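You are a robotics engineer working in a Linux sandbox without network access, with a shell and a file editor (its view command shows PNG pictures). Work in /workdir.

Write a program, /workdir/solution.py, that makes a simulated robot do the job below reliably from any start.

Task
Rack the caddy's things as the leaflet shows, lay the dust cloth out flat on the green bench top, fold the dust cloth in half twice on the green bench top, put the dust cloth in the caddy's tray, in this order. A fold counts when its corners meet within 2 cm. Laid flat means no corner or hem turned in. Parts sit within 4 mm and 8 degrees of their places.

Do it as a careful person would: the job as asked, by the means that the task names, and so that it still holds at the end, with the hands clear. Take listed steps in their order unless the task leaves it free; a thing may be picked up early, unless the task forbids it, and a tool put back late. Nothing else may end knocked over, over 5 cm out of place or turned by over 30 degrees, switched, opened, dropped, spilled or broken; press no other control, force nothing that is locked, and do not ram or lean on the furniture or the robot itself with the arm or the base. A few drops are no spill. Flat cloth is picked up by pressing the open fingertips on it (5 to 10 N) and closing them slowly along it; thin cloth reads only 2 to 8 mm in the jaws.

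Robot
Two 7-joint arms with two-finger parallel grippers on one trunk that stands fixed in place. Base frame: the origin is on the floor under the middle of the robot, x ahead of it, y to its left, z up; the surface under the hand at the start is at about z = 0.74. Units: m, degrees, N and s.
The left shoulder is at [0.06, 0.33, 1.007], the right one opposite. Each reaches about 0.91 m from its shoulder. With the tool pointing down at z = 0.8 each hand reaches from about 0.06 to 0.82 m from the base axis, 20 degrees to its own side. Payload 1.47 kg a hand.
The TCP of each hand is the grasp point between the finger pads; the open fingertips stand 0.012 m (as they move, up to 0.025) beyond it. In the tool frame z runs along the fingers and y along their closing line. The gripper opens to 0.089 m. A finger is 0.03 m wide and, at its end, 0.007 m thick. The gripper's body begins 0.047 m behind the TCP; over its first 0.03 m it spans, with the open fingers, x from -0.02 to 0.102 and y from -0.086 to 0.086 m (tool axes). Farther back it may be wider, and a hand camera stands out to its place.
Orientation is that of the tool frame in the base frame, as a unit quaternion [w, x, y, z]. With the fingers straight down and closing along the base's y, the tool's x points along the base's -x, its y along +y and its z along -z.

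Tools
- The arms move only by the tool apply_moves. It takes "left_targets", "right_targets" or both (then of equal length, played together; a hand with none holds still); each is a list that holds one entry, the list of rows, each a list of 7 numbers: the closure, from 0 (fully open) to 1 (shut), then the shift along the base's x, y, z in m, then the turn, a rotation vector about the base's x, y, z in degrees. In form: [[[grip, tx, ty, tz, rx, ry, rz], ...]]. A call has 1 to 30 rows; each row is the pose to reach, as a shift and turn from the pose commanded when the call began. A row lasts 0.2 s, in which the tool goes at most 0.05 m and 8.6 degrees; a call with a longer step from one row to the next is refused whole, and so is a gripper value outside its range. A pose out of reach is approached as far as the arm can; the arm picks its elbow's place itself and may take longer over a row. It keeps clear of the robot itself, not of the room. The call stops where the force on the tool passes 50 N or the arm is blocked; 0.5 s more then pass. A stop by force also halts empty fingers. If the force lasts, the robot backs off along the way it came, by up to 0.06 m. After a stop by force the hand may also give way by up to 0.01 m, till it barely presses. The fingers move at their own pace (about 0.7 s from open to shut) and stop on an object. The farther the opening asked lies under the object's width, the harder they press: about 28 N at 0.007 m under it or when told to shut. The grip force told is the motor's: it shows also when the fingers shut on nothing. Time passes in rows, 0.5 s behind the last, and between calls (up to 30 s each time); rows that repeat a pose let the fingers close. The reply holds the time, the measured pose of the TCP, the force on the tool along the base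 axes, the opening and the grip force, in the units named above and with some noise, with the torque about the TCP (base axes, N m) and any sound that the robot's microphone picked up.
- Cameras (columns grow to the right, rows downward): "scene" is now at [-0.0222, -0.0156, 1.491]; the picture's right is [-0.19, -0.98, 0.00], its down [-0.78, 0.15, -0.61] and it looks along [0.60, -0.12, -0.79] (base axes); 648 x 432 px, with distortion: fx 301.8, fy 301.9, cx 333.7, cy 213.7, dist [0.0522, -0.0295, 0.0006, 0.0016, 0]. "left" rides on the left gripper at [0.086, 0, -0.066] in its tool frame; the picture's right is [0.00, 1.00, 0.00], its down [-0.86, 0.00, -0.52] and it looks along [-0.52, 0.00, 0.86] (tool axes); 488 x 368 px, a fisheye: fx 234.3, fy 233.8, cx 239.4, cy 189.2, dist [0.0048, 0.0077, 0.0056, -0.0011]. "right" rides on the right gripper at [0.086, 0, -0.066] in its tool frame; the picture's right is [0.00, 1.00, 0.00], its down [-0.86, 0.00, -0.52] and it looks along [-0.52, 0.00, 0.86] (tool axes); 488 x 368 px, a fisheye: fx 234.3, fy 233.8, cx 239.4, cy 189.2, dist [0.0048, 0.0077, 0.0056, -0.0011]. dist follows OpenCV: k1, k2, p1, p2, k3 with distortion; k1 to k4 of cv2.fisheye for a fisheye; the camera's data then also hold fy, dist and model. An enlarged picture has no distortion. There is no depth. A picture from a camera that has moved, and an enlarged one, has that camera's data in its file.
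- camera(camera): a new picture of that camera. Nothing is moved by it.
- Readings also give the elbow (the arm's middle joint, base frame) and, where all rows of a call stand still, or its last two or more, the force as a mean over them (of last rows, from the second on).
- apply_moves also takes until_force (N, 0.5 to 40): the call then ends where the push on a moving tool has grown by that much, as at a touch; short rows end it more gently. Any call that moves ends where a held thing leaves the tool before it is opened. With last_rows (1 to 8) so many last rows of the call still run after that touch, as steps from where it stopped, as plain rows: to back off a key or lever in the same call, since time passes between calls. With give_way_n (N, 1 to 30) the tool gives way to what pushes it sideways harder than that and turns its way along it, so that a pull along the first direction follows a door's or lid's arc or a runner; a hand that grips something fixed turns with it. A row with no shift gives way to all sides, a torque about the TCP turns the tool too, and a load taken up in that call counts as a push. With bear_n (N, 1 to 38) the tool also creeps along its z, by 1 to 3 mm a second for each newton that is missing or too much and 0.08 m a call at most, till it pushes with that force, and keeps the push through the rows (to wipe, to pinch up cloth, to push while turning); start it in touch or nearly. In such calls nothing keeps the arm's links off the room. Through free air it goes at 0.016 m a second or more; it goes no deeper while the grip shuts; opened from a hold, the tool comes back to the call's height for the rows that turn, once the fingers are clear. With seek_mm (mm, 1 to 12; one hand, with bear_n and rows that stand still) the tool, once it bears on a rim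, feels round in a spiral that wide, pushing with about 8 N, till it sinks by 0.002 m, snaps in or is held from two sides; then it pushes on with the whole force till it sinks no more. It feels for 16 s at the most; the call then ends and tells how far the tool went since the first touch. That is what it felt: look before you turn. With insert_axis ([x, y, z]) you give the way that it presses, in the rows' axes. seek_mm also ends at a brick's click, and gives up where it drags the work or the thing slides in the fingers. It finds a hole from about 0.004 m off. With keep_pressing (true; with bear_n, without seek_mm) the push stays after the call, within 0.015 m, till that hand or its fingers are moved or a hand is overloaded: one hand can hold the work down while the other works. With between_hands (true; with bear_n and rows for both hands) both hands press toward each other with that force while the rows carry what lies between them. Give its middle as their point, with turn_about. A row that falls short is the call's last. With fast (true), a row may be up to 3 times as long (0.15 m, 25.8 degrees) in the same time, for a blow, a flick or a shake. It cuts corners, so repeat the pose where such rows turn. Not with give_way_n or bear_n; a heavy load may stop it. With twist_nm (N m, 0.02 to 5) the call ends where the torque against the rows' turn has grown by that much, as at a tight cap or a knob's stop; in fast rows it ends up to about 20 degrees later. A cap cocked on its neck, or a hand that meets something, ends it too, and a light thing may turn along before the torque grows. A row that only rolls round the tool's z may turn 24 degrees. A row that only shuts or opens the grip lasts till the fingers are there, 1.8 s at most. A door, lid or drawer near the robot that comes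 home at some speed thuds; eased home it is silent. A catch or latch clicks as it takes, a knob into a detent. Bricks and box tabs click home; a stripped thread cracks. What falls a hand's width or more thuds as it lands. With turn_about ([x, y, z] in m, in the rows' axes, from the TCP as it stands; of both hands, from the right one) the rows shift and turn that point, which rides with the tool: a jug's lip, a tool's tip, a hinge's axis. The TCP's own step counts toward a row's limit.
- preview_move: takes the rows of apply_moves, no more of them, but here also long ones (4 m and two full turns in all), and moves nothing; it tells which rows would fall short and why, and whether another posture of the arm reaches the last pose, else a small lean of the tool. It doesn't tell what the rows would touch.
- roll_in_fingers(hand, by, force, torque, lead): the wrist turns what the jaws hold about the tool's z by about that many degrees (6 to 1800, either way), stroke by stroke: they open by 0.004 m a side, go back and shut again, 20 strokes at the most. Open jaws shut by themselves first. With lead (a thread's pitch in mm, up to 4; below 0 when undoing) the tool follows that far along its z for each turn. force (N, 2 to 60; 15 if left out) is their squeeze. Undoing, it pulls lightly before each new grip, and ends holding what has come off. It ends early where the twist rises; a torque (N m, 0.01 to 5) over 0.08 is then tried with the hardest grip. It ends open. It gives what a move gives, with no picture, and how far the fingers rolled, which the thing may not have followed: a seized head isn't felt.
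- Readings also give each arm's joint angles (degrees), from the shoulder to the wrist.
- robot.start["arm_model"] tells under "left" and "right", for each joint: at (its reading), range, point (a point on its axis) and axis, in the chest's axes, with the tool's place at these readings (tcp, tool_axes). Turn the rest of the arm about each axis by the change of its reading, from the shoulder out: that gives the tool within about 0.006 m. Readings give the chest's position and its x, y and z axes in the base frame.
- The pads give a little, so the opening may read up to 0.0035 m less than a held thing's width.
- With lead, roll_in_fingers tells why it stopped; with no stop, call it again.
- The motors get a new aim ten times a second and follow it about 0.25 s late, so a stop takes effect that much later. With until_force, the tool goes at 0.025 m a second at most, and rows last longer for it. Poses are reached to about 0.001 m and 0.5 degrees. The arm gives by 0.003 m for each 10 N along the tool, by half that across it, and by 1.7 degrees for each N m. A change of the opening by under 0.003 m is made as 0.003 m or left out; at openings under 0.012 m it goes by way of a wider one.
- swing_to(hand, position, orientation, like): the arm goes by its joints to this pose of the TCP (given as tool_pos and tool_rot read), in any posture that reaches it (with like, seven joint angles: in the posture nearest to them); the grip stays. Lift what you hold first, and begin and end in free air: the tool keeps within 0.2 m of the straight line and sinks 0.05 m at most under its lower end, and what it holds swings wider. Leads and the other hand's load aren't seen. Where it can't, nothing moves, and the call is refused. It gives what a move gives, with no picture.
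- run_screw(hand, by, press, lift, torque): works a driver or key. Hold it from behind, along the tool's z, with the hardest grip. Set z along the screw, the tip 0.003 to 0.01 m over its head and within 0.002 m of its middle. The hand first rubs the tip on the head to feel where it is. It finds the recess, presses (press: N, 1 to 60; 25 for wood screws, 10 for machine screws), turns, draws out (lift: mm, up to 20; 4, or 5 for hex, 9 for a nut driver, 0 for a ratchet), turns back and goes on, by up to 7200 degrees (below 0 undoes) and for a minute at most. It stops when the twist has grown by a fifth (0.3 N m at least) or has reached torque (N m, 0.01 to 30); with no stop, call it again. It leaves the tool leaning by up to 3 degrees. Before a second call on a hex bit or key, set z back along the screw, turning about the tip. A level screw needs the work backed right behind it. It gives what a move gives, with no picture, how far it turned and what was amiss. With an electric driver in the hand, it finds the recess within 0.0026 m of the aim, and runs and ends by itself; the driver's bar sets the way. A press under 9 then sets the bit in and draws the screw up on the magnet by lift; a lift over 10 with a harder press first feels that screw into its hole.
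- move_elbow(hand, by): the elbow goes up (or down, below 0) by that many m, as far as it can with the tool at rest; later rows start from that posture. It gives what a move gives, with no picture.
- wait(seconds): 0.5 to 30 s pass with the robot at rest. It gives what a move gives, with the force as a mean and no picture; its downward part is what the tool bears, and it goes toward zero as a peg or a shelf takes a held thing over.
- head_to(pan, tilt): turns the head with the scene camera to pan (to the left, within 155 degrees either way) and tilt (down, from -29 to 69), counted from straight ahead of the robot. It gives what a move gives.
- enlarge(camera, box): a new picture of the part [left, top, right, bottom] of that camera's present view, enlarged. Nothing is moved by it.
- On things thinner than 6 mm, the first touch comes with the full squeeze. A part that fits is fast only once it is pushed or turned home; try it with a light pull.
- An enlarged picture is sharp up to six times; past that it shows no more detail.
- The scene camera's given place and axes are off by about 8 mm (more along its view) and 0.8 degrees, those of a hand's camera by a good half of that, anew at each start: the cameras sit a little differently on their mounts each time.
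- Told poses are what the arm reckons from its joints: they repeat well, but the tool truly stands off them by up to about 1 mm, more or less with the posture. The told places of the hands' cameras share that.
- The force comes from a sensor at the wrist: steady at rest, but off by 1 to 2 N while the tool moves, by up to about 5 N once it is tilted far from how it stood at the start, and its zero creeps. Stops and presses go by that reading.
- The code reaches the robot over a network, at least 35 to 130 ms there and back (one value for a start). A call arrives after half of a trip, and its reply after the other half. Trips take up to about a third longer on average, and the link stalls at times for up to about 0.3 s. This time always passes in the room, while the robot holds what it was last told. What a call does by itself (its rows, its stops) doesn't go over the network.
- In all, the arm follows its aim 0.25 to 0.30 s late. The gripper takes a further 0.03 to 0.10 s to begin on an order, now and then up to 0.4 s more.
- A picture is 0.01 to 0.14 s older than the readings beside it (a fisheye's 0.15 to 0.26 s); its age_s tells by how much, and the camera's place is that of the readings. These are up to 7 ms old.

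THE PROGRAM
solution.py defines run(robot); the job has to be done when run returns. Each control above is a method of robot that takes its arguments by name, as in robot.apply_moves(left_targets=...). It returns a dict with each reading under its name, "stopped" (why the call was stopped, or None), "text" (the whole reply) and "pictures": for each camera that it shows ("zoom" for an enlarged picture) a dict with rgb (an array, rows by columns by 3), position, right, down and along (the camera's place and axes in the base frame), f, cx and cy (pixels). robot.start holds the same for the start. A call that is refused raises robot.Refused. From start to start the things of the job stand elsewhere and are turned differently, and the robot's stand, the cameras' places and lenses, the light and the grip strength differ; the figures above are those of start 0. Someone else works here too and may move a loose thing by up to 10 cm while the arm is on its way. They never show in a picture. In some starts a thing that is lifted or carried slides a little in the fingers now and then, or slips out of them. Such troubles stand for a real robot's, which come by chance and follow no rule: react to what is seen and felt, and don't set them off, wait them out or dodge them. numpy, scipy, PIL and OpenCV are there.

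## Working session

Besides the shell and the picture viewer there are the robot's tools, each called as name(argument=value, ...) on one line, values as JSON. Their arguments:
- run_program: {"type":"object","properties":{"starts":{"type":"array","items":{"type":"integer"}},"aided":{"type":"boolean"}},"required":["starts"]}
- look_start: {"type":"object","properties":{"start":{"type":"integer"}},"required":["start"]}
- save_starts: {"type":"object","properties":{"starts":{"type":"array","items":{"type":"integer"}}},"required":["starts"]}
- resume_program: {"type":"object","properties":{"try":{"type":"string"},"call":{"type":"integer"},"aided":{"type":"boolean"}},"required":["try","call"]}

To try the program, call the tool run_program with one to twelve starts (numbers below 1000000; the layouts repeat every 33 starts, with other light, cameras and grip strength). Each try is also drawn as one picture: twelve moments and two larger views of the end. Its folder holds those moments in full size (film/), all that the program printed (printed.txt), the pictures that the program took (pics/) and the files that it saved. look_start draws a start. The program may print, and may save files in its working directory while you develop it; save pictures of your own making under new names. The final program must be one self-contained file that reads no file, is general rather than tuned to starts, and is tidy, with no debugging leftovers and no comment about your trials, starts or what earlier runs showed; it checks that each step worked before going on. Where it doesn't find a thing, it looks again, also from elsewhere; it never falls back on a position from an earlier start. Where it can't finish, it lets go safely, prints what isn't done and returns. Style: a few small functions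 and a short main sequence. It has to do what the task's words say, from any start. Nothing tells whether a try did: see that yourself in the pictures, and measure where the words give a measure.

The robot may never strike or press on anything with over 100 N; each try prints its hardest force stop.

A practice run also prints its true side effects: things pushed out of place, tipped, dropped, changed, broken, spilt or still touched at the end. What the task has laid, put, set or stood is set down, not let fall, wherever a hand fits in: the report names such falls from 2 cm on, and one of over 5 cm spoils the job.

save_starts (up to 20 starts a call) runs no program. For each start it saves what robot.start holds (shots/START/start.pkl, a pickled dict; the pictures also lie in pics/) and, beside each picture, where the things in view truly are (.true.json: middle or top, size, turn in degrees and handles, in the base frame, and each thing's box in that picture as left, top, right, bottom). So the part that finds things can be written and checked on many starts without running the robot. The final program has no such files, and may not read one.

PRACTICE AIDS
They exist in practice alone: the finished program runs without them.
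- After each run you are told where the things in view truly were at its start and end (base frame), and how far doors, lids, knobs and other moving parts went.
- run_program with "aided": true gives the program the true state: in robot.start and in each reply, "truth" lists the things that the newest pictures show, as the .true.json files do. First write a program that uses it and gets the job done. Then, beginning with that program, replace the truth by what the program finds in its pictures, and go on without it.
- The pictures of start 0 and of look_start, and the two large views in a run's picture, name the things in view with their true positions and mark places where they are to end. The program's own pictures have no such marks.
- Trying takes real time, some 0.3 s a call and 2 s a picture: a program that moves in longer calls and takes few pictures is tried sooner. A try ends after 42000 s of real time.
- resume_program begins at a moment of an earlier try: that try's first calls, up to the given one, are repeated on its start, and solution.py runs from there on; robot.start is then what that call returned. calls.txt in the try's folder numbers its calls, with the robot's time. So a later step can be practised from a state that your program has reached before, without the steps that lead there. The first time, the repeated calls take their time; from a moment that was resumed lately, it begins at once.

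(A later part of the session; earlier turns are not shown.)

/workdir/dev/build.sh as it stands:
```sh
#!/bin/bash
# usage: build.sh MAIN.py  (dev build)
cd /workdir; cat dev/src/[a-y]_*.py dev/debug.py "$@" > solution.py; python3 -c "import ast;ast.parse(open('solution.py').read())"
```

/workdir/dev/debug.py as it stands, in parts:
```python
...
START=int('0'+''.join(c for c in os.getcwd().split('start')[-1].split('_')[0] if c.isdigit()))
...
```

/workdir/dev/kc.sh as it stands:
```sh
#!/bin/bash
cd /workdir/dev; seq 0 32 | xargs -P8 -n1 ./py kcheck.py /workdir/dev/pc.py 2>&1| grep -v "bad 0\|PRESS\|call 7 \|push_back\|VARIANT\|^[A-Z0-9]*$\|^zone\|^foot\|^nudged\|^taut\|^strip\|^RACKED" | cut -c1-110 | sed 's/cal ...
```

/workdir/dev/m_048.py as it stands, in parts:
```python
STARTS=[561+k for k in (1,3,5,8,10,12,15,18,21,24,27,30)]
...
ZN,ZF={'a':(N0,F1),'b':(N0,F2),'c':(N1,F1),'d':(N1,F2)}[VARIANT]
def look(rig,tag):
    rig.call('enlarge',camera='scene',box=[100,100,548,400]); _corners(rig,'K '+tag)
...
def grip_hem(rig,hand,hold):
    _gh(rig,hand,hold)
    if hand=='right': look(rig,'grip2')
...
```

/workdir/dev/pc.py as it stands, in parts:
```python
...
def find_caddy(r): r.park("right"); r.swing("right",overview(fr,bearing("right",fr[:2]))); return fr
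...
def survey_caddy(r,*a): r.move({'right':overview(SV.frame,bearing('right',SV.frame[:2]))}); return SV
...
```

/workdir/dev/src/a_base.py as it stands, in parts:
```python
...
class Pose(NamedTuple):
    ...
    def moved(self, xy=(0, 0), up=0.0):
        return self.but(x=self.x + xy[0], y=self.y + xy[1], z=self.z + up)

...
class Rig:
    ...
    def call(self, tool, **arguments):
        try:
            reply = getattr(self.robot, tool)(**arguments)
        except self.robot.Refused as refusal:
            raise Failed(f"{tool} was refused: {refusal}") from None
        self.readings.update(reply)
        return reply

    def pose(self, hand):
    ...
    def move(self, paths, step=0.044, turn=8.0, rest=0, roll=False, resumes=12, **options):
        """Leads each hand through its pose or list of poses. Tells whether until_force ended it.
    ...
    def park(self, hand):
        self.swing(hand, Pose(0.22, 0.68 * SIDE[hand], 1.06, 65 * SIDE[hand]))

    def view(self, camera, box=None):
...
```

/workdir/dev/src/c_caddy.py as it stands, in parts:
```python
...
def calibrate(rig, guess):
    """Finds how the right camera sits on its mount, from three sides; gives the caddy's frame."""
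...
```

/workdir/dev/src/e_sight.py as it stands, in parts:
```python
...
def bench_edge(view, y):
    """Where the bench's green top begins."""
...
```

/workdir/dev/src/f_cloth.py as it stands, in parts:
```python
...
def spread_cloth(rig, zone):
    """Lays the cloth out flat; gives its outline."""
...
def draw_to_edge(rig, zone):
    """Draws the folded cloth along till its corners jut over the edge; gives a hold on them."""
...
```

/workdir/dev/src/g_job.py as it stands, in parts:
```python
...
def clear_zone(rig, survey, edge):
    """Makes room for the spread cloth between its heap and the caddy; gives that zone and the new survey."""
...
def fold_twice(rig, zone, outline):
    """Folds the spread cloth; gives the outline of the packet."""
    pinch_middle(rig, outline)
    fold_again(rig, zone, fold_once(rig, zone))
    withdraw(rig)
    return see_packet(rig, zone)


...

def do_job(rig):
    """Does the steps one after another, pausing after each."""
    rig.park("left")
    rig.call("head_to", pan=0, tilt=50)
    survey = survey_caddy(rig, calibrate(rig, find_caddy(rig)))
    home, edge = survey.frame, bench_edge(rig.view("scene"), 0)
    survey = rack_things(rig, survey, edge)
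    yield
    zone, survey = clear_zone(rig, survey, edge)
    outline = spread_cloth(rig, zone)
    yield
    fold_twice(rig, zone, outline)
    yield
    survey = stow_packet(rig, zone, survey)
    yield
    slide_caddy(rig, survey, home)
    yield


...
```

View /tmp/a.png

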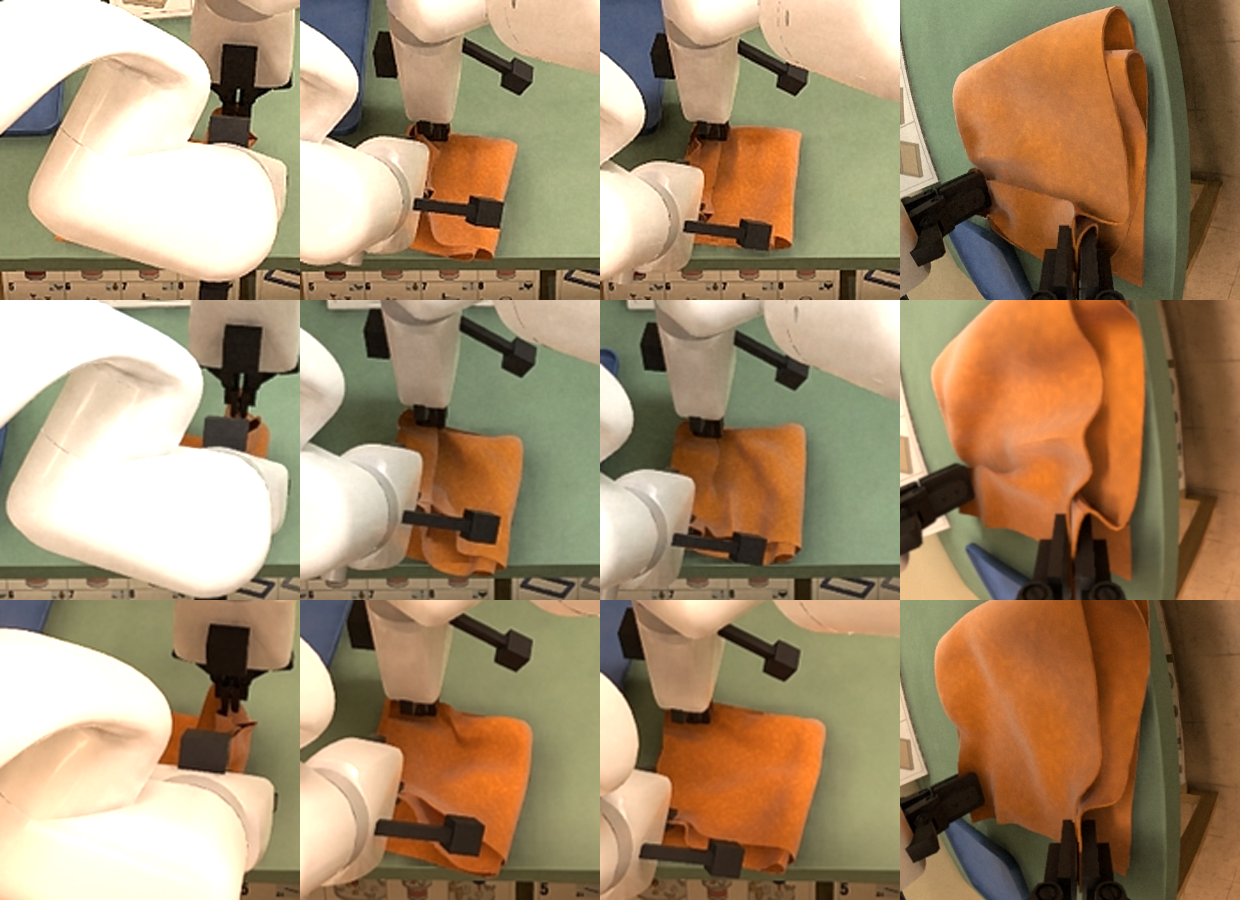

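```bash
cd /workdir; python3 - <<'E'
s=open('dev/m_048.py').read()
a=s.index('STARTS'); b=s.index('def look')
s=s[:a]+'''STARTS=[594+k+33*j for j in (0,1) for k in (5,10,12,21,24,30)]
K=STARTS.index(START) if START in STARTS else int(os.environ.get('K',0))
VARIANT='fghi'[K%4]
SH=(0.02,0.1,0.25,0.5,0.6,0.75,0.9,0.97,1,1)
T0=(0.08,0.3,0.45,0.5,0.7,0.9,1,1,1,1); T1=(0.1,0.35,0.6,0.85,0.95,1,1,1,1,1); T2=(0.1,0.45,0.85,1,1,1,1,1,1,1)
N1=(25,65,110,130,126,108,72,48,34,16); N2=(25,62,102,125,122,105,70,46,32,16)
F3=(25,65,95,115,111,93,60,38,26,16); F4=(25,58,90,110,107,90,58,36,24,16)
TU,ZN,ZF={'f':(T1,N1,F3),'g':(T2,N2,F4),'h':(T0,N1,N1),'i':(T1,N1,N1)}[VARIANT]
'''+s[b:]
s+='''
def do_job(rig):
    rig.park("left")
    rig.call("head_to", pan=0, tilt=50)
    survey = survey_caddy(rig, calibrate(rig, find_caddy(rig)))
    edge = bench_edge(rig.view("scene"), 0)
    zone, survey = clear_zone(rig, survey, edge)
    fold_twice(rig, zone, spread_cloth(rig, zone))
    grip_hem(rig, "right", draw_to_edge(rig, zone))
    rig.move({"right": rig.pose("right").moved((0.01, 0), 0.04)}, step=0.02); look(rig, 'lifted')
    yield
'''
open('dev/m_049.py','w').write(s)
E
dev/build.sh dev/m_049.py; K=1 timeout 280 dev/kc.sh; K=3 timeout 280 dev/kc.sh; for s in 566 571 573 582 585 591; do grep -c '^survey' runs/048_start$s/log.txt; grep '^zone' runs/048_start$s/log.txt; grep '^survey' runs/048_start$s/log.txt | tail -3 | head -1; done; grep -n -A14 '^def slide_caddy' dev/src/d_rack.py
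```

```text
      3 -
      2 UNREACHABLE  right [0.818 0.1   0.752] 0.01 [ 48. 109. -95.  27.  -2.  20.  19.]
      1 UNREACHABLE  right [0.818 0.1   0.752] 0.01 [ 48. 108. -94.  27.  -4.  20.  20.]
      1 ARMS CLOSE  0.13 ['grip_hem', 'swing', 'swing_to']
      1 ARMS CLOSE  0.129 ['grip_hem', 'swing', 'swing_to']
      1 ARMS CLOSE  0.122 ['grip_hem', 'swing', 'swing_to']
      1 ARMS CLOSE  0.122 ['fold_again', 'grip_hem', 'grip_hem']
      4 -
      2 UNREACHABLE  right [0.818 0.1   0.752] 0.01 [ 48. 109. -95.  27.  -2.  20.  19.]
      1 UNREACHABLE  right [0.818 0.1   0.752] 0.01 [ 48. 108. -94.  27.  -4.  20.  20.]
      1 UNREACHABLE  left [0.259 0.114 0.805] 0.005 [ 17. -28.  38. 179. -35.   2. -15.]
      1 ARMS CLOSE  0.13 ['grip_hem', 'swing', 'swing_to']
      1 ARMS CLOSE  0.129 ['grip_hem', 'swing', 'swing_to']
      1 ARMS CLOSE  0.122 ['grip_hem', 'swing', 'swing_to']
      1 ARMS CLOSE  0.122 ['fold_again', 'grip_hem', 'grip_hem']
      1    in free_hem fold_again 6
13
zone 0.349 -0.0248 true 0.351
survey t 316.1 racked 8 loose 0 [ 0.6487 -0.4379 69.0615]
13
zone 0.402 -0.05 true 0.401
survey t 258.7 racked 8 loose 0 [  0.5114  -0.4427 -91.7767]
12
zone 0.401 -0.165 true 0.401
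survey t 262.9 racked 8 loose 0 [  0.5452  -0.6622 -25.8188]
14
zone 0.45 -0.05 true 0.451
survey t 315.6 racked 8 loose 0 [  0.5043  -0.5333 -55.6884]
12
zone 0.452 -0.065 true 0.451
survey t 252.3 racked 8 loose 0 [  0.5422  -0.6355 -30.1901]
13
zone 0.351 -0.06 true 0.351
survey t 274.8 racked 8 loose 0 [ 0.6234 -0.5302 40.0074]
59:def slide_caddy(rig, survey, goal):
60-    """Slides the caddy till its frame is at the goal; gives the survey made there."""
61-    for _ in range(5):
62-        if distance(goal[:2], survey.frame[:2]) < 0.012 and abs(wrap(goal[2] - survey.frame[2])) < 10:
63-            return survey
64-        hold = wall_hold(survey, goal)
65-        rig.move({"right": [in_reach("right", hold.but(z=HOVER_Z + 0.02))]}, rest=1)
66-        frame = fit_caddy(rig.view("right"), survey.frame)
67-        if frame is not None and distance(frame[:2], survey.frame[:2]) < 0.004:
68-            rig.move({"right": [hold.moved(up=0.06), hold.moved(up=0.022)]})
69-            if not rig.move({"right": hold}, until_force=5):
70-                rig.grip("right", 0)
71-                if rig.holds("right", 0.008):
72-                    rig.move({"right": riding(hold.but(width=0), survey.frame, goal)}, step=0.012, turn=2)
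73-                    frame = goal
```

run_program(starts=[599,604,606,615,618,624,632,637,639,648,651,657], aided=true)

```text
start 599: the program ran to its end; ended at 230 s after 118 calls; force stops 0; side effects: dust cloth is still touched; picture: runs/049_start599/film.png
truly, at the start (base frame, m): blue tester pot middle [0.785, -0.399, 0.774], turned 158.0 degrees; green tester pot middle [0.731, -0.534, 0.774], turned 158.0 degrees; red tester pot middle [0.595, -0.481, 0.774], turned 158.0 degrees; roller sleeve middle [0.622, -0.413, 0.796], turned 68.0 degrees; roller sleeve middle [0.649, -0.345, 0.796], turned 68.0 degrees; yellow edging tape middle [0.675, -0.477, 0.758], turned 68.0 degrees; purple edging tape middle [0.705, -0.402, 0.758], turned 68.0 degrees; sanding sponge middle [0.758, -0.467, 0.783], turned -22.0 degrees; dust cloth middle [0.604, 0.392, 0.757], its own corners [[0.714, 0.502, 0.745], [0.504, 0.492, 0.745], [0.481, 0.29, 0.755], [0.708, 0.293, 0.745]], 42% lying open; green bench top top [0.671, 0.03, 0.74], turned -90.0 degrees; caddy's tray top [0.69, -0.44, 0.746], turned 68.0 degrees; paint caddy middle [0.637, -0.419, 0.775], turned 68.0 degrees
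truly, at the end (base frame, m): blue tester pot middle [0.785, -0.399, 0.774], turned 158.0 degrees; green tester pot middle [0.731, -0.534, 0.774], turned 158.0 degrees; red tester pot middle [0.595, -0.481, 0.774], turned 158.0 degrees; roller sleeve middle [0.622, -0.413, 0.796], turned 68.0 degrees; roller sleeve middle [0.649, -0.345, 0.796], turned 68.0 degrees; yellow edging tape middle [0.675, -0.477, 0.758], turned 68.0 degrees; purple edging tape middle [0.705, -0.402, 0.758], turned 68.0 degrees; sanding sponge middle [0.758, -0.467, 0.783], turned -22.0 degrees; dust cloth middle [0.201, -0.658, 0.997], its own corners [[0.241, -0.707, 1.081], [0.23, -0.697, 1.084], [0.231, -0.705, 1.086], [0.231, -0.708, 1.079]], 9% lying open; green bench top top [0.671, 0.03, 0.74], turned -90.0 degrees; caddy's tray top [0.69, -0.44, 0.746], turned 68.0 degrees

start 604: the program ran to its end; ended at 227 s after 120 calls; force stops 0; side effects: dust cloth is still touched; picture: runs/049_start604/film.png
truly, at the start (base frame, m): blue tester pot middle [0.452, -0.516, 0.774], turned -1.0 degrees; green tester pot middle [0.454, -0.37, 0.774], turned -1.0 degrees; red tester pot middle [0.6, -0.372, 0.774], turned -1.0 degrees; roller sleeve middle [0.599, -0.445, 0.796], turned -91.0 degrees; roller sleeve middle [0.598, -0.518, 0.796], turned -91.0 degrees; yellow edging tape middle [0.527, -0.404, 0.758], turned -91.0 degrees; purple edging tape middle [0.526, -0.484, 0.758], turned -91.0 degrees; sanding sponge middle [0.453, -0.443, 0.783], turned 179.0 degrees; dust cloth middle [0.587, 0.28, 0.757], its own corners [[0.711, 0.376, 0.745], [0.501, 0.393, 0.745], [0.452, 0.195, 0.755], [0.678, 0.169, 0.745]], 42% lying open; green bench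 top top [0.721, -0.02, 0.74], turned -90.0 degrees; caddy's tray top [0.526, -0.444, 0.746], turned -91.0 degrees; cloth tray middle [0.587, 0.278, 0.748], turned -96.0 degrees
truly, at the end (base frame, m): blue tester pot middle [0.451, -0.518, 0.774], turned 0.0 degrees; green tester pot middle [0.484, -0.426, 0.767], turned 169.0 degrees; red tester pot middle [0.6, -0.372, 0.774], turned -1.0 degrees; roller sleeve middle [0.599, -0.445, 0.796], turned -91.0 degrees; roller sleeve middle [0.598, -0.518, 0.796], turned -91.0 degrees; yellow edging tape middle [0.533, -0.402, 0.758], turned -94.0 degrees; purple edging tape middle [0.526, -0.484, 0.758], turned -91.0 degrees; sanding sponge middle [0.449, -0.476, 0.785], turned 171.0 degrees; dust cloth middle [0.21, -0.651, 0.984], its own corners [[0.229, -0.693, 1.066], [0.222, -0.681, 1.068], [0.24, -0.703, 1.078], [0.232, -0.707, 1.089]], 9% lying open; green bench top top [0.721, -0.02, 0.74], turned -90.0 degrees; caddy's tray top [0.526, -0.444, 0.746], turned -91.0 degrees

start 606: the program ran to its end; ended at 215 s after 113 calls; force stops 0; side effects: dust cloth is still touched; picture: runs/049_start606/film.png
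truly, at the start (base frame, m): blue tester pot middle [0.621, -0.763, 0.774], turned 63.0 degrees; green tester pot middle [0.491, -0.697, 0.774], turned 63.0 degrees; red tester pot middle [0.556, -0.567, 0.774], turned 63.0 degrees; roller sleeve middle [0.621, -0.599, 0.796], turned -27.0 degrees; roller sleeve middle [0.687, -0.632, 0.796], turned -27.0 degrees; yellow edging tape middle [0.553, -0.647, 0.758], turned -27.0 degrees; purple edging tape middle [0.625, -0.683, 0.758], turned -27.0 degrees; sanding sponge middle [0.556, -0.73, 0.783], turned -117.0 degrees; dust cloth middle [0.605, 0.166, 0.757], its own corners [[0.709, 0.282, 0.745], [0.499, 0.261, 0.745], [0.487, 0.057, 0.755], [0.714, 0.072, 0.745]], 42% lying open; green bench top top [0.721, -0.12, 0.74], turned -90.0 degrees; caddy's tray top [0.589, -0.665, 0.746], turned -27.0 degrees
truly, at the end (base frame, m): blue tester pot middle [0.621, -0.763, 0.774], turned 63.0 degrees; green tester pot middle [0.491, -0.697, 0.774], turned 63.0 degrees; red tester pot middle [0.556, -0.567, 0.774], turned 63.0 degrees; roller sleeve middle [0.621, -0.599, 0.796], turned -27.0 degrees; roller sleeve middle [0.687, -0.632, 0.796], turned -27.0 degrees; yellow edging tape middle [0.553, -0.647, 0.758], turned -27.0 degrees; purple edging tape middle [0.625, -0.683, 0.758], turned -27.0 degrees; sanding sponge middle [0.556, -0.73, 0.783], turned -117.0 degrees; dust cloth middle [0.212, -0.656, 0.992], its own corners [[0.238, -0.709, 1.077], [0.228, -0.699, 1.078], [0.228, -0.714, 1.084], [0.226, -0.711, 1.08]], 10% lying open; green bench top top [0.721, -0.12, 0.74], turned -90.0 degrees; caddy's tray top [0.589, -0.665, 0.746], turned -27.0 degrees

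start 615: the program ran to its end; ended at 217 s after 113 calls; force stops 0; side effects: dust cloth is still touched; picture: runs/049_start615/film.png
truly, at the start (base frame, m): blue tester pot middle [0.635, -0.641, 0.774], turned 32.0 degrees; green tester pot middle [0.556, -0.518, 0.774], turned 32.0 degrees; red tester pot middle [0.68, -0.44, 0.774], turned 32.0 degrees; roller sleeve middle [0.719, -0.501, 0.796], turned -58.0 degrees; roller sleeve middle [0.758, -0.563, 0.796], turned -58.0 degrees; yellow edging tape middle [0.636, -0.506, 0.758], turned -58.0 degrees; purple edging tape middle [0.679, -0.574, 0.758], turned -58.0 degrees; sanding sponge middle [0.595, -0.579, 0.783], turned -148.0 degrees; dust cloth middle [0.609, 0.321, 0.757], its own corners [[0.723, 0.427, 0.745], [0.513, 0.425, 0.745], [0.482, 0.224, 0.755], [0.71, 0.219, 0.745]], 42% lying open; green bench top top [0.771, -0.02, 0.74], turned -90.0 degrees; caddy's tray top [0.657, -0.54, 0.746], turned -58.0 degrees
truly, at the end (base frame, m): blue tester pot middle [0.635, -0.641, 0.774], turned 32.0 degrees; green tester pot middle [0.556, -0.518, 0.774], turned 32.0 degrees; red tester pot middle [0.68, -0.44, 0.774], turned 32.0 degrees; roller sleeve middle [0.719, -0.501, 0.796], turned -58.0 degrees; roller sleeve middle [0.758, -0.563, 0.796], turned -58.0 degrees; yellow edging tape middle [0.636, -0.506, 0.758], turned -58.0 degrees; purple edging tape middle [0.679, -0.574, 0.758], turned -58.0 degrees; sanding sponge middle [0.595, -0.579, 0.783], turned -148.0 degrees; dust cloth middle [0.212, -0.655, 0.993], its own corners [[0.23, -0.699, 1.083], [0.222, -0.685, 1.082], [0.229, -0.701, 1.086], [0.23, -0.709, 1.08]], 9% lying open; green bench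 top top [0.771, -0.02, 0.74], turned -90.0 degrees; caddy's tray top [0.657, -0.54, 0.746], turned -58.0 degrees

start 618: the program ran to its end; ended at 217 s after 113 calls; force stops 0; side effects: dust cloth is still touched; picture: runs/049_start618/film.png
truly, at the start (base frame, m): blue tester pot middle [0.62, -0.74, 0.774], turned 59.0 degrees; green tester pot middle [0.495, -0.665, 0.774], turned 59.0 degrees; red tester pot middle [0.57, -0.54, 0.774], turned 59.0 degrees; roller sleeve middle [0.632, -0.577, 0.796], turned -31.0 degrees; roller sleeve middle [0.695, -0.614, 0.796], turned -31.0 degrees; yellow edging tape middle [0.561, -0.619, 0.758], turned -31.0 degrees; purple edging tape middle [0.629, -0.66, 0.758], turned -31.0 degrees; sanding sponge middle [0.558, -0.702, 0.783], turned -121.0 degrees; dust cloth middle [0.733, 0.254, 0.757], its own corners [[0.849, 0.359, 0.745], [0.639, 0.36, 0.745], [0.605, 0.159, 0.755], [0.833, 0.15, 0.745]], 42% lying open; green bench top top [0.771, -0.12, 0.74], turned -90.0 degrees; caddy's tray top [0.595, -0.64, 0.746], turned -31.0 degrees; paint caddy middle [0.624, -0.591, 0.775], turned -31.0 degrees
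truly, at the end (base frame, m): blue tester pot middle [0.62, -0.74, 0.774], turned 59.0 degrees; green tester pot middle [0.495, -0.665, 0.774], turned 59.0 degrees; red tester pot middle [0.57, -0.54, 0.774], turned 59.0 degrees; roller sleeve middle [0.632, -0.577, 0.796], turned -31.0 degrees; roller sleeve middle [0.695, -0.614, 0.796], turned -31.0 degrees; yellow edging tape middle [0.561, -0.619, 0.758], turned -31.0 degrees; purple edging tape middle [0.629, -0.66, 0.758], turned -31.0 degrees; sanding sponge middle [0.558, -0.702, 0.783], turned -121.0 degrees; dust cloth middle [0.217, -0.652, 0.992], its own corners [[0.234, -0.706, 1.079], [0.227, -0.695, 1.08], [0.232, -0.707, 1.085], [0.229, -0.703, 1.081]], 9% lying open; green bench top top [0.771, -0.12, 0.74], turned -90.0 degrees; caddy's tray top [0.595, -0.64, 0.746], turned -31.0 degrees

start 624: the program ran to its end; ended at 225 s after 123 calls; force stops 0; side effects: dust cloth is still touched; picture: runs/049_start624/film.png
truly, at the start (base frame, m): blue tester pot middle [0.819, -0.493, 0.774], turned 131.0 degrees; green tester pot middle [0.709, -0.59, 0.774], turned 131.0 degrees; red tester pot middle [0.613, -0.48, 0.774], turned 131.0 degrees; roller sleeve middle [0.668, -0.432, 0.796], turned 41.0 degrees; roller sleeve middle [0.723, -0.384, 0.796], turned 41.0 degrees; yellow edging tape middle [0.686, -0.513, 0.758], turned 41.0 degrees; purple edging tape middle [0.746, -0.46, 0.758], turned 41.0 degrees; sanding sponge middle [0.764, -0.542, 0.783], turned -49.0 degrees; dust cloth middle [0.573, 0.283, 0.757], its own corners [[0.652, 0.418, 0.745], [0.451, 0.356, 0.745], [0.479, 0.154, 0.755], [0.698, 0.213, 0.745]], 43% lying open; green bench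 top top [0.671, 0.03, 0.74], turned -90.0 degrees; caddy's tray top [0.716, -0.487, 0.746], turned 41.0 degrees; cloth tray middle [0.573, 0.281, 0.748], turned -74.0 degrees
truly, at the end (base frame, m): blue tester pot middle [0.815, -0.534, 0.774], turned 133.0 degrees; green tester pot middle [0.707, -0.638, 0.774], turned 132.0 degrees; red tester pot middle [0.61, -0.526, 0.774], turned 130.0 degrees; roller sleeve middle [0.663, -0.478, 0.796], turned 42.0 degrees; roller sleeve middle [0.717, -0.427, 0.796], turned 43.0 degrees; yellow edging tape middle [0.682, -0.558, 0.758], turned 43.0 degrees; purple edging tape middle [0.741, -0.503, 0.758], turned 43.0 degrees; sanding sponge middle [0.76, -0.588, 0.783], turned -48.0 degrees; dust cloth middle [0.197, -0.663, 0.993], its own corners [[0.233, -0.707, 1.077], [0.227, -0.694, 1.079], [0.23, -0.704, 1.078], [0.232, -0.71, 1.074]], 10% lying open; green bench top top [0.671, 0.03, 0.74], turned -90.0 degrees; caddy's tray top [0.712, -0.534, 0.746], turned 41.0 degrees

start 632: the program ran to its end; ended at 218 s after 113 calls; force stops 0; side effects: dust cloth is still touched; picture: runs/049_start632/film.png
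truly, at the start (base frame, m): blue tester pot middle [0.785, -0.399, 0.774], turned 158.0 degrees; green tester pot middle [0.731, -0.535, 0.774], turned 158.0 degrees; red tester pot middle [0.595, -0.481, 0.774], turned 158.0 degrees; roller sleeve middle [0.622, -0.413, 0.796], turned 68.0 degrees; roller sleeve middle [0.649, -0.345, 0.796], turned 68.0 degrees; yellow edging tape middle [0.675, -0.477, 0.758], turned 68.0 degrees; purple edging tape middle [0.705, -0.403, 0.758], turned 68.0 degrees; sanding sponge middle [0.758, -0.467, 0.783], turned -22.0 degrees; dust cloth middle [0.604, 0.391, 0.757], its own corners [[0.715, 0.502, 0.745], [0.504, 0.492, 0.745], [0.481, 0.29, 0.755], [0.708, 0.293, 0.745]], 42% lying open; green bench top top [0.671, 0.03, 0.74], turned -90.0 degrees; caddy's tray top [0.69, -0.44, 0.746], turned 68.0 degrees; paint caddy middle [0.637, -0.419, 0.775], turned 68.0 degrees
truly, at the end (base frame, m): blue tester pot middle [0.785, -0.399, 0.774], turned 158.0 degrees; green tester pot middle [0.731, -0.535, 0.774], turned 158.0 degrees; red tester pot middle [0.595, -0.481, 0.774], turned 158.0 degrees; roller sleeve middle [0.622, -0.413, 0.796], turned 68.0 degrees; roller sleeve middle [0.649, -0.345, 0.796], turned 68.0 degrees; yellow edging tape middle [0.675, -0.477, 0.758], turned 68.0 degrees; purple edging tape middle [0.705, -0.403, 0.758], turned 68.0 degrees; sanding sponge middle [0.758, -0.467, 0.783], turned -22.0 degrees; dust cloth middle [0.2, -0.662, 0.989], its own corners [[0.235, -0.708, 1.074], [0.228, -0.695, 1.076], [0.232, -0.707, 1.081], [0.232, -0.711, 1.071]], 9% lying open; green bench top top [0.671, 0.03, 0.74], turned -90.0 degrees; caddy's tray top [0.69, -0.44, 0.746], turned 68.0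 degrees

start 637: the program ran to its end; ended at 208 s after 112 calls; force stops 0; side effects: dust cloth is still touched; picture: runs/049_start637/film.png
truly, at the start (base frame, m): blue tester pot middle [0.452, -0.516, 0.774], turned -1.0 degrees; green tester pot middle [0.454, -0.37, 0.774], turned -1.0 degrees; red tester pot middle [0.6, -0.372, 0.774], turned -1.0 degrees; roller sleeve middle [0.599, -0.445, 0.796], turned -91.0 degrees; roller sleeve middle [0.598, -0.518, 0.796], turned -91.0 degrees; yellow edging tape middle [0.527, -0.404, 0.758], turned -91.0 degrees; purple edging tape middle [0.526, -0.484, 0.758], turned -91.0 degrees; sanding sponge middle [0.453, -0.443, 0.783], turned 179.0 degrees; dust cloth middle [0.587, 0.28, 0.757], its own corners [[0.711, 0.376, 0.745], [0.501, 0.393, 0.745], [0.452, 0.195, 0.755], [0.678, 0.169, 0.745]], 42% lying open; green bench top top [0.721, -0.02, 0.74], turned -90.0 degrees; caddy's tray top [0.526, -0.444, 0.746], turned -91.0 degrees; cloth tray middle [0.587, 0.278, 0.748], turned -96.0 degrees; leaflet middle [0.862, -0.042, 0.873], turned -93.0 degrees
truly, at the end (base frame, m): blue tester pot middle [0.452, -0.516, 0.774], turned -1.0 degrees; green tester pot middle [0.454, -0.37, 0.774], turned -1.0 degrees; red tester pot middle [0.6, -0.372, 0.774], turned -1.0 degrees; roller sleeve middle [0.599, -0.445, 0.796], turned -91.0 degrees; roller sleeve middle [0.598, -0.518, 0.796], turned -91.0 degrees; yellow edging tape middle [0.527, -0.404, 0.758], turned -91.0 degrees; purple edging tape middle [0.526, -0.484, 0.758], turned -91.0 degrees; sanding sponge middle [0.453, -0.444, 0.783], turned 178.0 degrees; dust cloth middle [0.214, -0.659, 0.993], its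 own corners [[0.233, -0.706, 1.083], [0.226, -0.693, 1.083], [0.231, -0.706, 1.086], [0.23, -0.711, 1.083]], 9% lying open; green bench top top [0.721, -0.02, 0.74], turned -90.0 degrees; caddy's tray top [0.526, -0.444, 0.746], turned -91.0 degrees

start 639: the program ran to its end; ended at 222 s after 113 calls; force stops 0; side effects: dust cloth is still touched; picture: runs/049_start639/film.png
truly, at the start (base frame, m): blue tester pot middle [0.621, -0.763, 0.774], turned 63.0 degrees; green tester pot middle [0.491, -0.697, 0.774], turned 63.0 degrees; red tester pot middle [0.556, -0.567, 0.774], turned 63.0 degrees; roller sleeve middle [0.621, -0.599, 0.796], turned -27.0 degrees; roller sleeve middle [0.687, -0.632, 0.796], turned -27.0 degrees; yellow edging tape middle [0.553, -0.647, 0.758], turned -27.0 degrees; purple edging tape middle [0.625, -0.683, 0.758], turned -27.0 degrees; sanding sponge middle [0.556, -0.73, 0.783], turned -117.0 degrees; dust cloth middle [0.605, 0.166, 0.757], its own corners [[0.709, 0.282, 0.745], [0.499, 0.261, 0.745], [0.487, 0.057, 0.755], [0.714, 0.072, 0.745]], 42% lying open; green bench top top [0.721, -0.12, 0.74], turned -90.0 degrees; caddy's tray top [0.589, -0.665, 0.746], turned -27.0 degrees; paint caddy middle [0.614, -0.614, 0.775], turned -27.0 degrees; cloth tray middle [0.605, 0.163, 0.748], turned -85.0 degrees; leaflet middle [0.867, -0.013, 0.873], turned -91.0 degrees
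truly, at the end (base frame, m): blue tester pot middle [0.621, -0.763, 0.774], turned 63.0 degrees; green tester pot middle [0.491, -0.697, 0.774], turned 63.0 degrees; red tester pot middle [0.556, -0.567, 0.774], turned 63.0 degrees; roller sleeve middle [0.621, -0.599, 0.796], turned -27.0 degrees; roller sleeve middle [0.687, -0.632, 0.796], turned -27.0 degrees; yellow edging tape middle [0.553, -0.647, 0.758], turned -27.0 degrees; purple edging tape middle [0.625, -0.683, 0.758], turned -27.0 degrees; sanding sponge middle [0.556, -0.73, 0.783], turned -117.0 degrees; dust cloth middle [0.215, -0.656, 0.994], its own corners [[0.238, -0.71, 1.077], [0.229, -0.699, 1.083], [0.233, -0.711, 1.082], [0.235, -0.717, 1.073]], 10% lying open; green bench top top [0.721, -0.12, 0.74], turned -90.0 degrees; caddy's tray top [0.589, -0.665, 0.746], turned -27.0 degrees

start 648: the program ran to its end; ended at 218 s after 113 calls; force stops 0; side effects: dust cloth is still touched; picture: runs/049_start648/film.png
truly, at the start (base frame, m): blue tester pot middle [0.634, -0.641, 0.774], turned 32.0 degrees; green tester pot middle [0.556, -0.518, 0.774], turned 32.0 degrees; red tester pot middle [0.679, -0.44, 0.774], turned 32.0 degrees; roller sleeve middle [0.719, -0.501, 0.796], turned -58.0 degrees; roller sleeve middle [0.758, -0.563, 0.796], turned -58.0 degrees; yellow edging tape middle [0.635, -0.507, 0.758], turned -58.0 degrees; purple edging tape middle [0.678, -0.574, 0.758], turned -58.0 degrees; sanding sponge middle [0.595, -0.58, 0.783], turned -148.0 degrees; dust cloth middle [0.609, 0.321, 0.757], its own corners [[0.724, 0.427, 0.745], [0.513, 0.425, 0.745], [0.482, 0.224, 0.755], [0.71, 0.218, 0.745]], 42% lying open; green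 bench top top [0.771, -0.02, 0.74], turned -90.0 degrees; caddy's tray top [0.657, -0.541, 0.746], turned -58.0 degrees; paint caddy middle [0.705, -0.51, 0.775], turned -58.0 degrees
truly, at the end (base frame, m): blue tester pot middle [0.634, -0.641, 0.774], turned 32.0 degrees; green tester pot middle [0.556, -0.518, 0.774], turned 32.0 degrees; red tester pot middle [0.679, -0.44, 0.774], turned 32.0 degrees; roller sleeve middle [0.719, -0.501, 0.796], turned -58.0 degrees; roller sleeve middle [0.758, -0.563, 0.796], turned -58.0 degrees; yellow edging tape middle [0.635, -0.507, 0.758], turned -58.0 degrees; purple edging tape middle [0.678, -0.574, 0.758], turned -58.0 degrees; sanding sponge middle [0.595, -0.58, 0.783], turned -148.0 degrees; dust cloth middle [0.213, -0.649, 0.988], its own corners [[0.229, -0.695, 1.083], [0.223, -0.684, 1.083], [0.231, -0.702, 1.073], [0.234, -0.709, 1.069]], 9% lying open; green bench top top [0.771, -0.02, 0.74], turned -90.0 degrees; caddy's tray top [0.657, -0.541, 0.746], turned -58.0 degrees

start 651: the program ran to its end; ended at 215 s after 112 calls; force stops 0; side effects: dust cloth is still touched; picture: runs/049_start651/film.png
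truly, at the start (base frame, m): blue tester pot middle [0.62, -0.74, 0.774], turned 59.0 degrees; green tester pot middle [0.495, -0.665, 0.774], turned 59.0 degrees; red tester pot middle [0.57, -0.54, 0.774], turned 59.0 degrees; roller sleeve middle [0.632, -0.577, 0.796], turned -31.0 degrees; roller sleeve middle [0.695, -0.615, 0.796], turned -31.0 degrees; yellow edging tape middle [0.56, -0.619, 0.758], turned -31.0 degrees; purple edging tape middle [0.629, -0.661, 0.758], turned -31.0 degrees; sanding sponge middle [0.557, -0.703, 0.783], turned -121.0 degrees; dust cloth middle [0.733, 0.254, 0.757], its own corners [[0.849, 0.359, 0.745], [0.639, 0.36, 0.745], [0.605, 0.159, 0.755], [0.833, 0.15, 0.745]], 42% lying open; green bench top top [0.771, -0.12, 0.74], turned -90.0 degrees; caddy's tray top [0.595, -0.64, 0.746], turned -31.0 degrees
truly, at the end (base frame, m): blue tester pot middle [0.62, -0.74, 0.774], turned 59.0 degrees; green tester pot middle [0.495, -0.665, 0.774], turned 59.0 degrees; red tester pot middle [0.57, -0.54, 0.774], turned 59.0 degrees; roller sleeve middle [0.632, -0.577, 0.796], turned -31.0 degrees; roller sleeve middle [0.695, -0.615, 0.796], turned -31.0 degrees; yellow edging tape middle [0.56, -0.619, 0.758], turned -31.0 degrees; purple edging tape middle [0.629, -0.661, 0.758], turned -31.0 degrees; sanding sponge middle [0.557, -0.703, 0.783], turned -121.0 degrees; dust cloth middle [0.217, -0.656, 0.99], its own corners [[0.233, -0.706, 1.073], [0.226, -0.693, 1.077], [0.229, -0.704, 1.086], [0.23, -0.708, 1.085]], 9% lying open; green bench top top [0.771, -0.12, 0.74], turned -90.0 degrees; caddy's tray top [0.595, -0.64, 0.746], turned -31.0 degrees

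start 657: the program ran to its end; ended at 226 s after 122 calls; force stops 0; side effects: dust cloth is still touched; picture: runs/049_start657/film.png
truly, at the start (base frame, m): blue tester pot middle [0.819, -0.493, 0.774], turned 131.0 degrees; green tester pot middle [0.709, -0.59, 0.774], turned 131.0 degrees; red tester pot middle [0.613, -0.48, 0.774], turned 131.0 degrees; roller sleeve middle [0.668, -0.432, 0.796], turned 41.0 degrees; roller sleeve middle [0.723, -0.384, 0.796], turned 41.0 degrees; yellow edging tape middle [0.686, -0.513, 0.758], turned 41.0 degrees; purple edging tape middle [0.746, -0.46, 0.758], turned 41.0 degrees; sanding sponge middle [0.764, -0.542, 0.783], turned -49.0 degrees; dust cloth middle [0.573, 0.283, 0.757], its own corners [[0.652, 0.418, 0.745], [0.451, 0.356, 0.745], [0.479, 0.154, 0.755], [0.698, 0.213, 0.745]], 43% lying open; green bench top top [0.671, 0.03, 0.74], turned -90.0 degrees; caddy's tray top [0.716, -0.487, 0.746], turned 41.0 degrees; cloth tray middle [0.573, 0.281, 0.748], turned -74.0 degrees
truly, at the end (base frame, m): blue tester pot middle [0.817, -0.527, 0.774], turned 133.0 degrees; green tester pot middle [0.709, -0.63, 0.774], turned 133.0 degrees; red tester pot middle [0.611, -0.518, 0.774], turned 131.0 degrees; roller sleeve middle [0.665, -0.47, 0.796], turned 43.0 degrees; roller sleeve middle [0.717, -0.421, 0.796], turned 43.0 degrees; yellow edging tape middle [0.683, -0.551, 0.758], turned 43.0 degrees; purple edging tape middle [0.743, -0.496, 0.758], turned 43.0 degrees; sanding sponge middle [0.762, -0.58, 0.783], turned -48.0 degrees; dust cloth middle [0.215, -0.653, 0.994], its own corners [[0.239, -0.707, 1.075], [0.228, -0.698, 1.076], [0.229, -0.701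, 1.084], [0.231, -0.71, 1.078]], 9% lying open; green bench top top [0.671, 0.03, 0.74], turned -90.0 degrees; caddy's tray top [0.713, -0.526, 0.746], turned 42.0 degrees
```

```bash
cd /workdir; ls runs | tail -15; cat dev/sb.py; cat dev/m_049.py | head -150
```

```text
048_start585
048_start588
048_start591
049_start599
049_start604
049_start606
049_start615
049_start618
049_start624
049_start632
049_start637
049_start639
049_start648
049_start651
049_start657
import sys,glob,re,json,numpy as np
g=lambda l:np.array(json.loads(re.search(r'true (\[\[.*?\]\])',l)[1]),float)
f=lambda v:'%d,%d'%tuple(np.round(v[:2]))
O=[]
for d in sorted(glob.glob(f'/workdir/runs/{sys.argv[1]}_start*')):
    L=open(d+'/log.txt').read().split('\n')
    if 'FOLD2' not in L: continue
    y=float([l for l in L if l.startswith('zone')][0].split()[2])*1000
    b=[k for k,l in enumerate(L) if l.startswith('strip')][0]; S=g([l for l in L[b:] if ' true [[' in l][0])-[0,y,0]
    s=f"{L[0][8:]} {d[-3:]} S L{f(S[:2].mean(0))} a{f(S[0]-S[1])} R{f(S[2:].mean(0))} b{f(S[3]-S[2])} slide"
    for l in L:
        m=re.match(r'\s*K (s[0-9.]+|crease) ',l)
        if m: s+=' '+f((g(l)-[0,y,0]-S)[:2].mean(0))
    l=[l for l in L[:L.index('FOLD2')] if l.startswith('seen')][-1]; t=[l for l in L[:L.index('FOLD2')] if ' true [[' in l][-1]
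    F=g(t)-[0,y,0]
    O.append(s+f" F c1 {f(F[1])} c2 {f(F[2])} c3 {f(F[3])} "+re.search(r'size \[(.*?)\]',l)[1].replace('.','').replace(' ','x')+' h%d'%round(1000*(float(re.search(r'top (\S+)',t)[1])-.74)))
print('\n'.join(sorted(O)))

STARTS=[594+k+33*j for j in (0,1) for k in (5,10,12,21,24,30)]
K=STARTS.index(START) if START in STARTS else int(os.environ.get('K',0))
VARIANT='fghi'[K%4]
SH=(0.02,0.1,0.25,0.5,0.6,0.75,0.9,0.97,1,1)
T0=(0.08,0.3,0.45,0.5,0.7,0.9,1,1,1,1); T1=(0.1,0.35,0.6,0.85,0.95,1,1,1,1,1); T2=(0.1,0.45,0.85,1,1,1,1,1,1,1)
N1=(25,65,110,130,126,108,72,48,34,16); N2=(25,62,102,125,122,105,70,46,32,16)
F3=(25,65,95,115,111,93,60,38,26,16); F4=(25,58,90,110,107,90,58,36,24,16)
TU,ZN,ZF={'f':(T1,N1,F3),'g':(T2,N2,F4),'h':(T0,N1,N1),'i':(T1,N1,N1)}[VARIANT]
def look(rig,tag):
    rig.call('enlarge',camera='scene',box=[100,100,548,400]); _corners(rig,'K '+tag)
def fold_again(rig, zone, strip):
    way = strip[2]
    see_strip(rig, zone)
    grip_hem(rig, "left", hem_hold("left", zone, placed((0, FLAP - CLOTH / 2), strip)[1]))
    near, far = rig.pose("left"), rig.pose("right").but(lean_x=0, lean_y=0)

    def mirrored(pose, spring):
        return (*placed(turned(pose.xy - strip[:2], -way) * (1, -1) + spring, strip), BENCH_Z)

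    near_goal = Pose(*mirrored(near, (0.004, 0.001)), 270 + 2 * way, *min(near.lean_x, 38) * unit(2 * way), 0)
    far_goal = Pose(*mirrored(far, (-0.001, -0.005)), far.yaw - 180, width=0)

    def pair(share, turn, zn, zf):
        left, right = (between(a, b, share).but(z=BENCH_Z + z / 1000, yaw=between(a, b, turn).yaw)
                       for a, b, z in ((near, near_goal, zn), (far, far_goal, zf)))
        slack = 0.012 * np.sin(np.pi * turn) + (zn - zf) ** 2 / 248e3
        return {"left": left, "right": in_reach("right", right.moved(-slack * unit(way)))}

    keys = [pair(*key) for key in zip(SH, TU, ZN, ZF)]
    for a, b, tag in ((0, 4, 's0.5'), (4, 7, 's0.9'), (7, 10, 's1')):
        follow(rig, keys[a:b], step=0.02, roll=True); look(rig, tag)
    rig.view('left'); _log(rig, 'AT', SIDE)
    check_cloth_held(rig, SIDE)
    free_crease(rig, "right"); look(rig, 'crease'); rig.view('left')
    free_hem(rig, "left", -unit(way))
_gh=grip_hem
def grip_hem(rig,hand,hold):
    _gh(rig,hand,hold)
    if hand=='right': look(rig,'grip2')
_cc=check_cloth_held
def check_cloth_held(rig,hands):
    who=sys._getframe(1).f_code.co_name
    if who=='lay_packet': rig.view('right'); _tray(rig,'K laid')
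    _cc(rig,hands)

def do_job(rig):
    rig.park("left")
    rig.call("head_to", pan=0, tilt=50)
    survey = survey_caddy(rig, calibrate(rig, find_caddy(rig)))
    edge = bench_edge(rig.view("scene"), 0)
    zone, survey = clear_zone(rig, survey, edge)
    fold_twice(rig, zone, spread_cloth(rig, zone))
    grip_hem(rig, "right", draw_to_edge(rig, zone))
    rig.move({"right": rig.pose("right").moved((0.01, 0), 0.04)}, step=0.02); look(rig, 'lifted')
    yield
```

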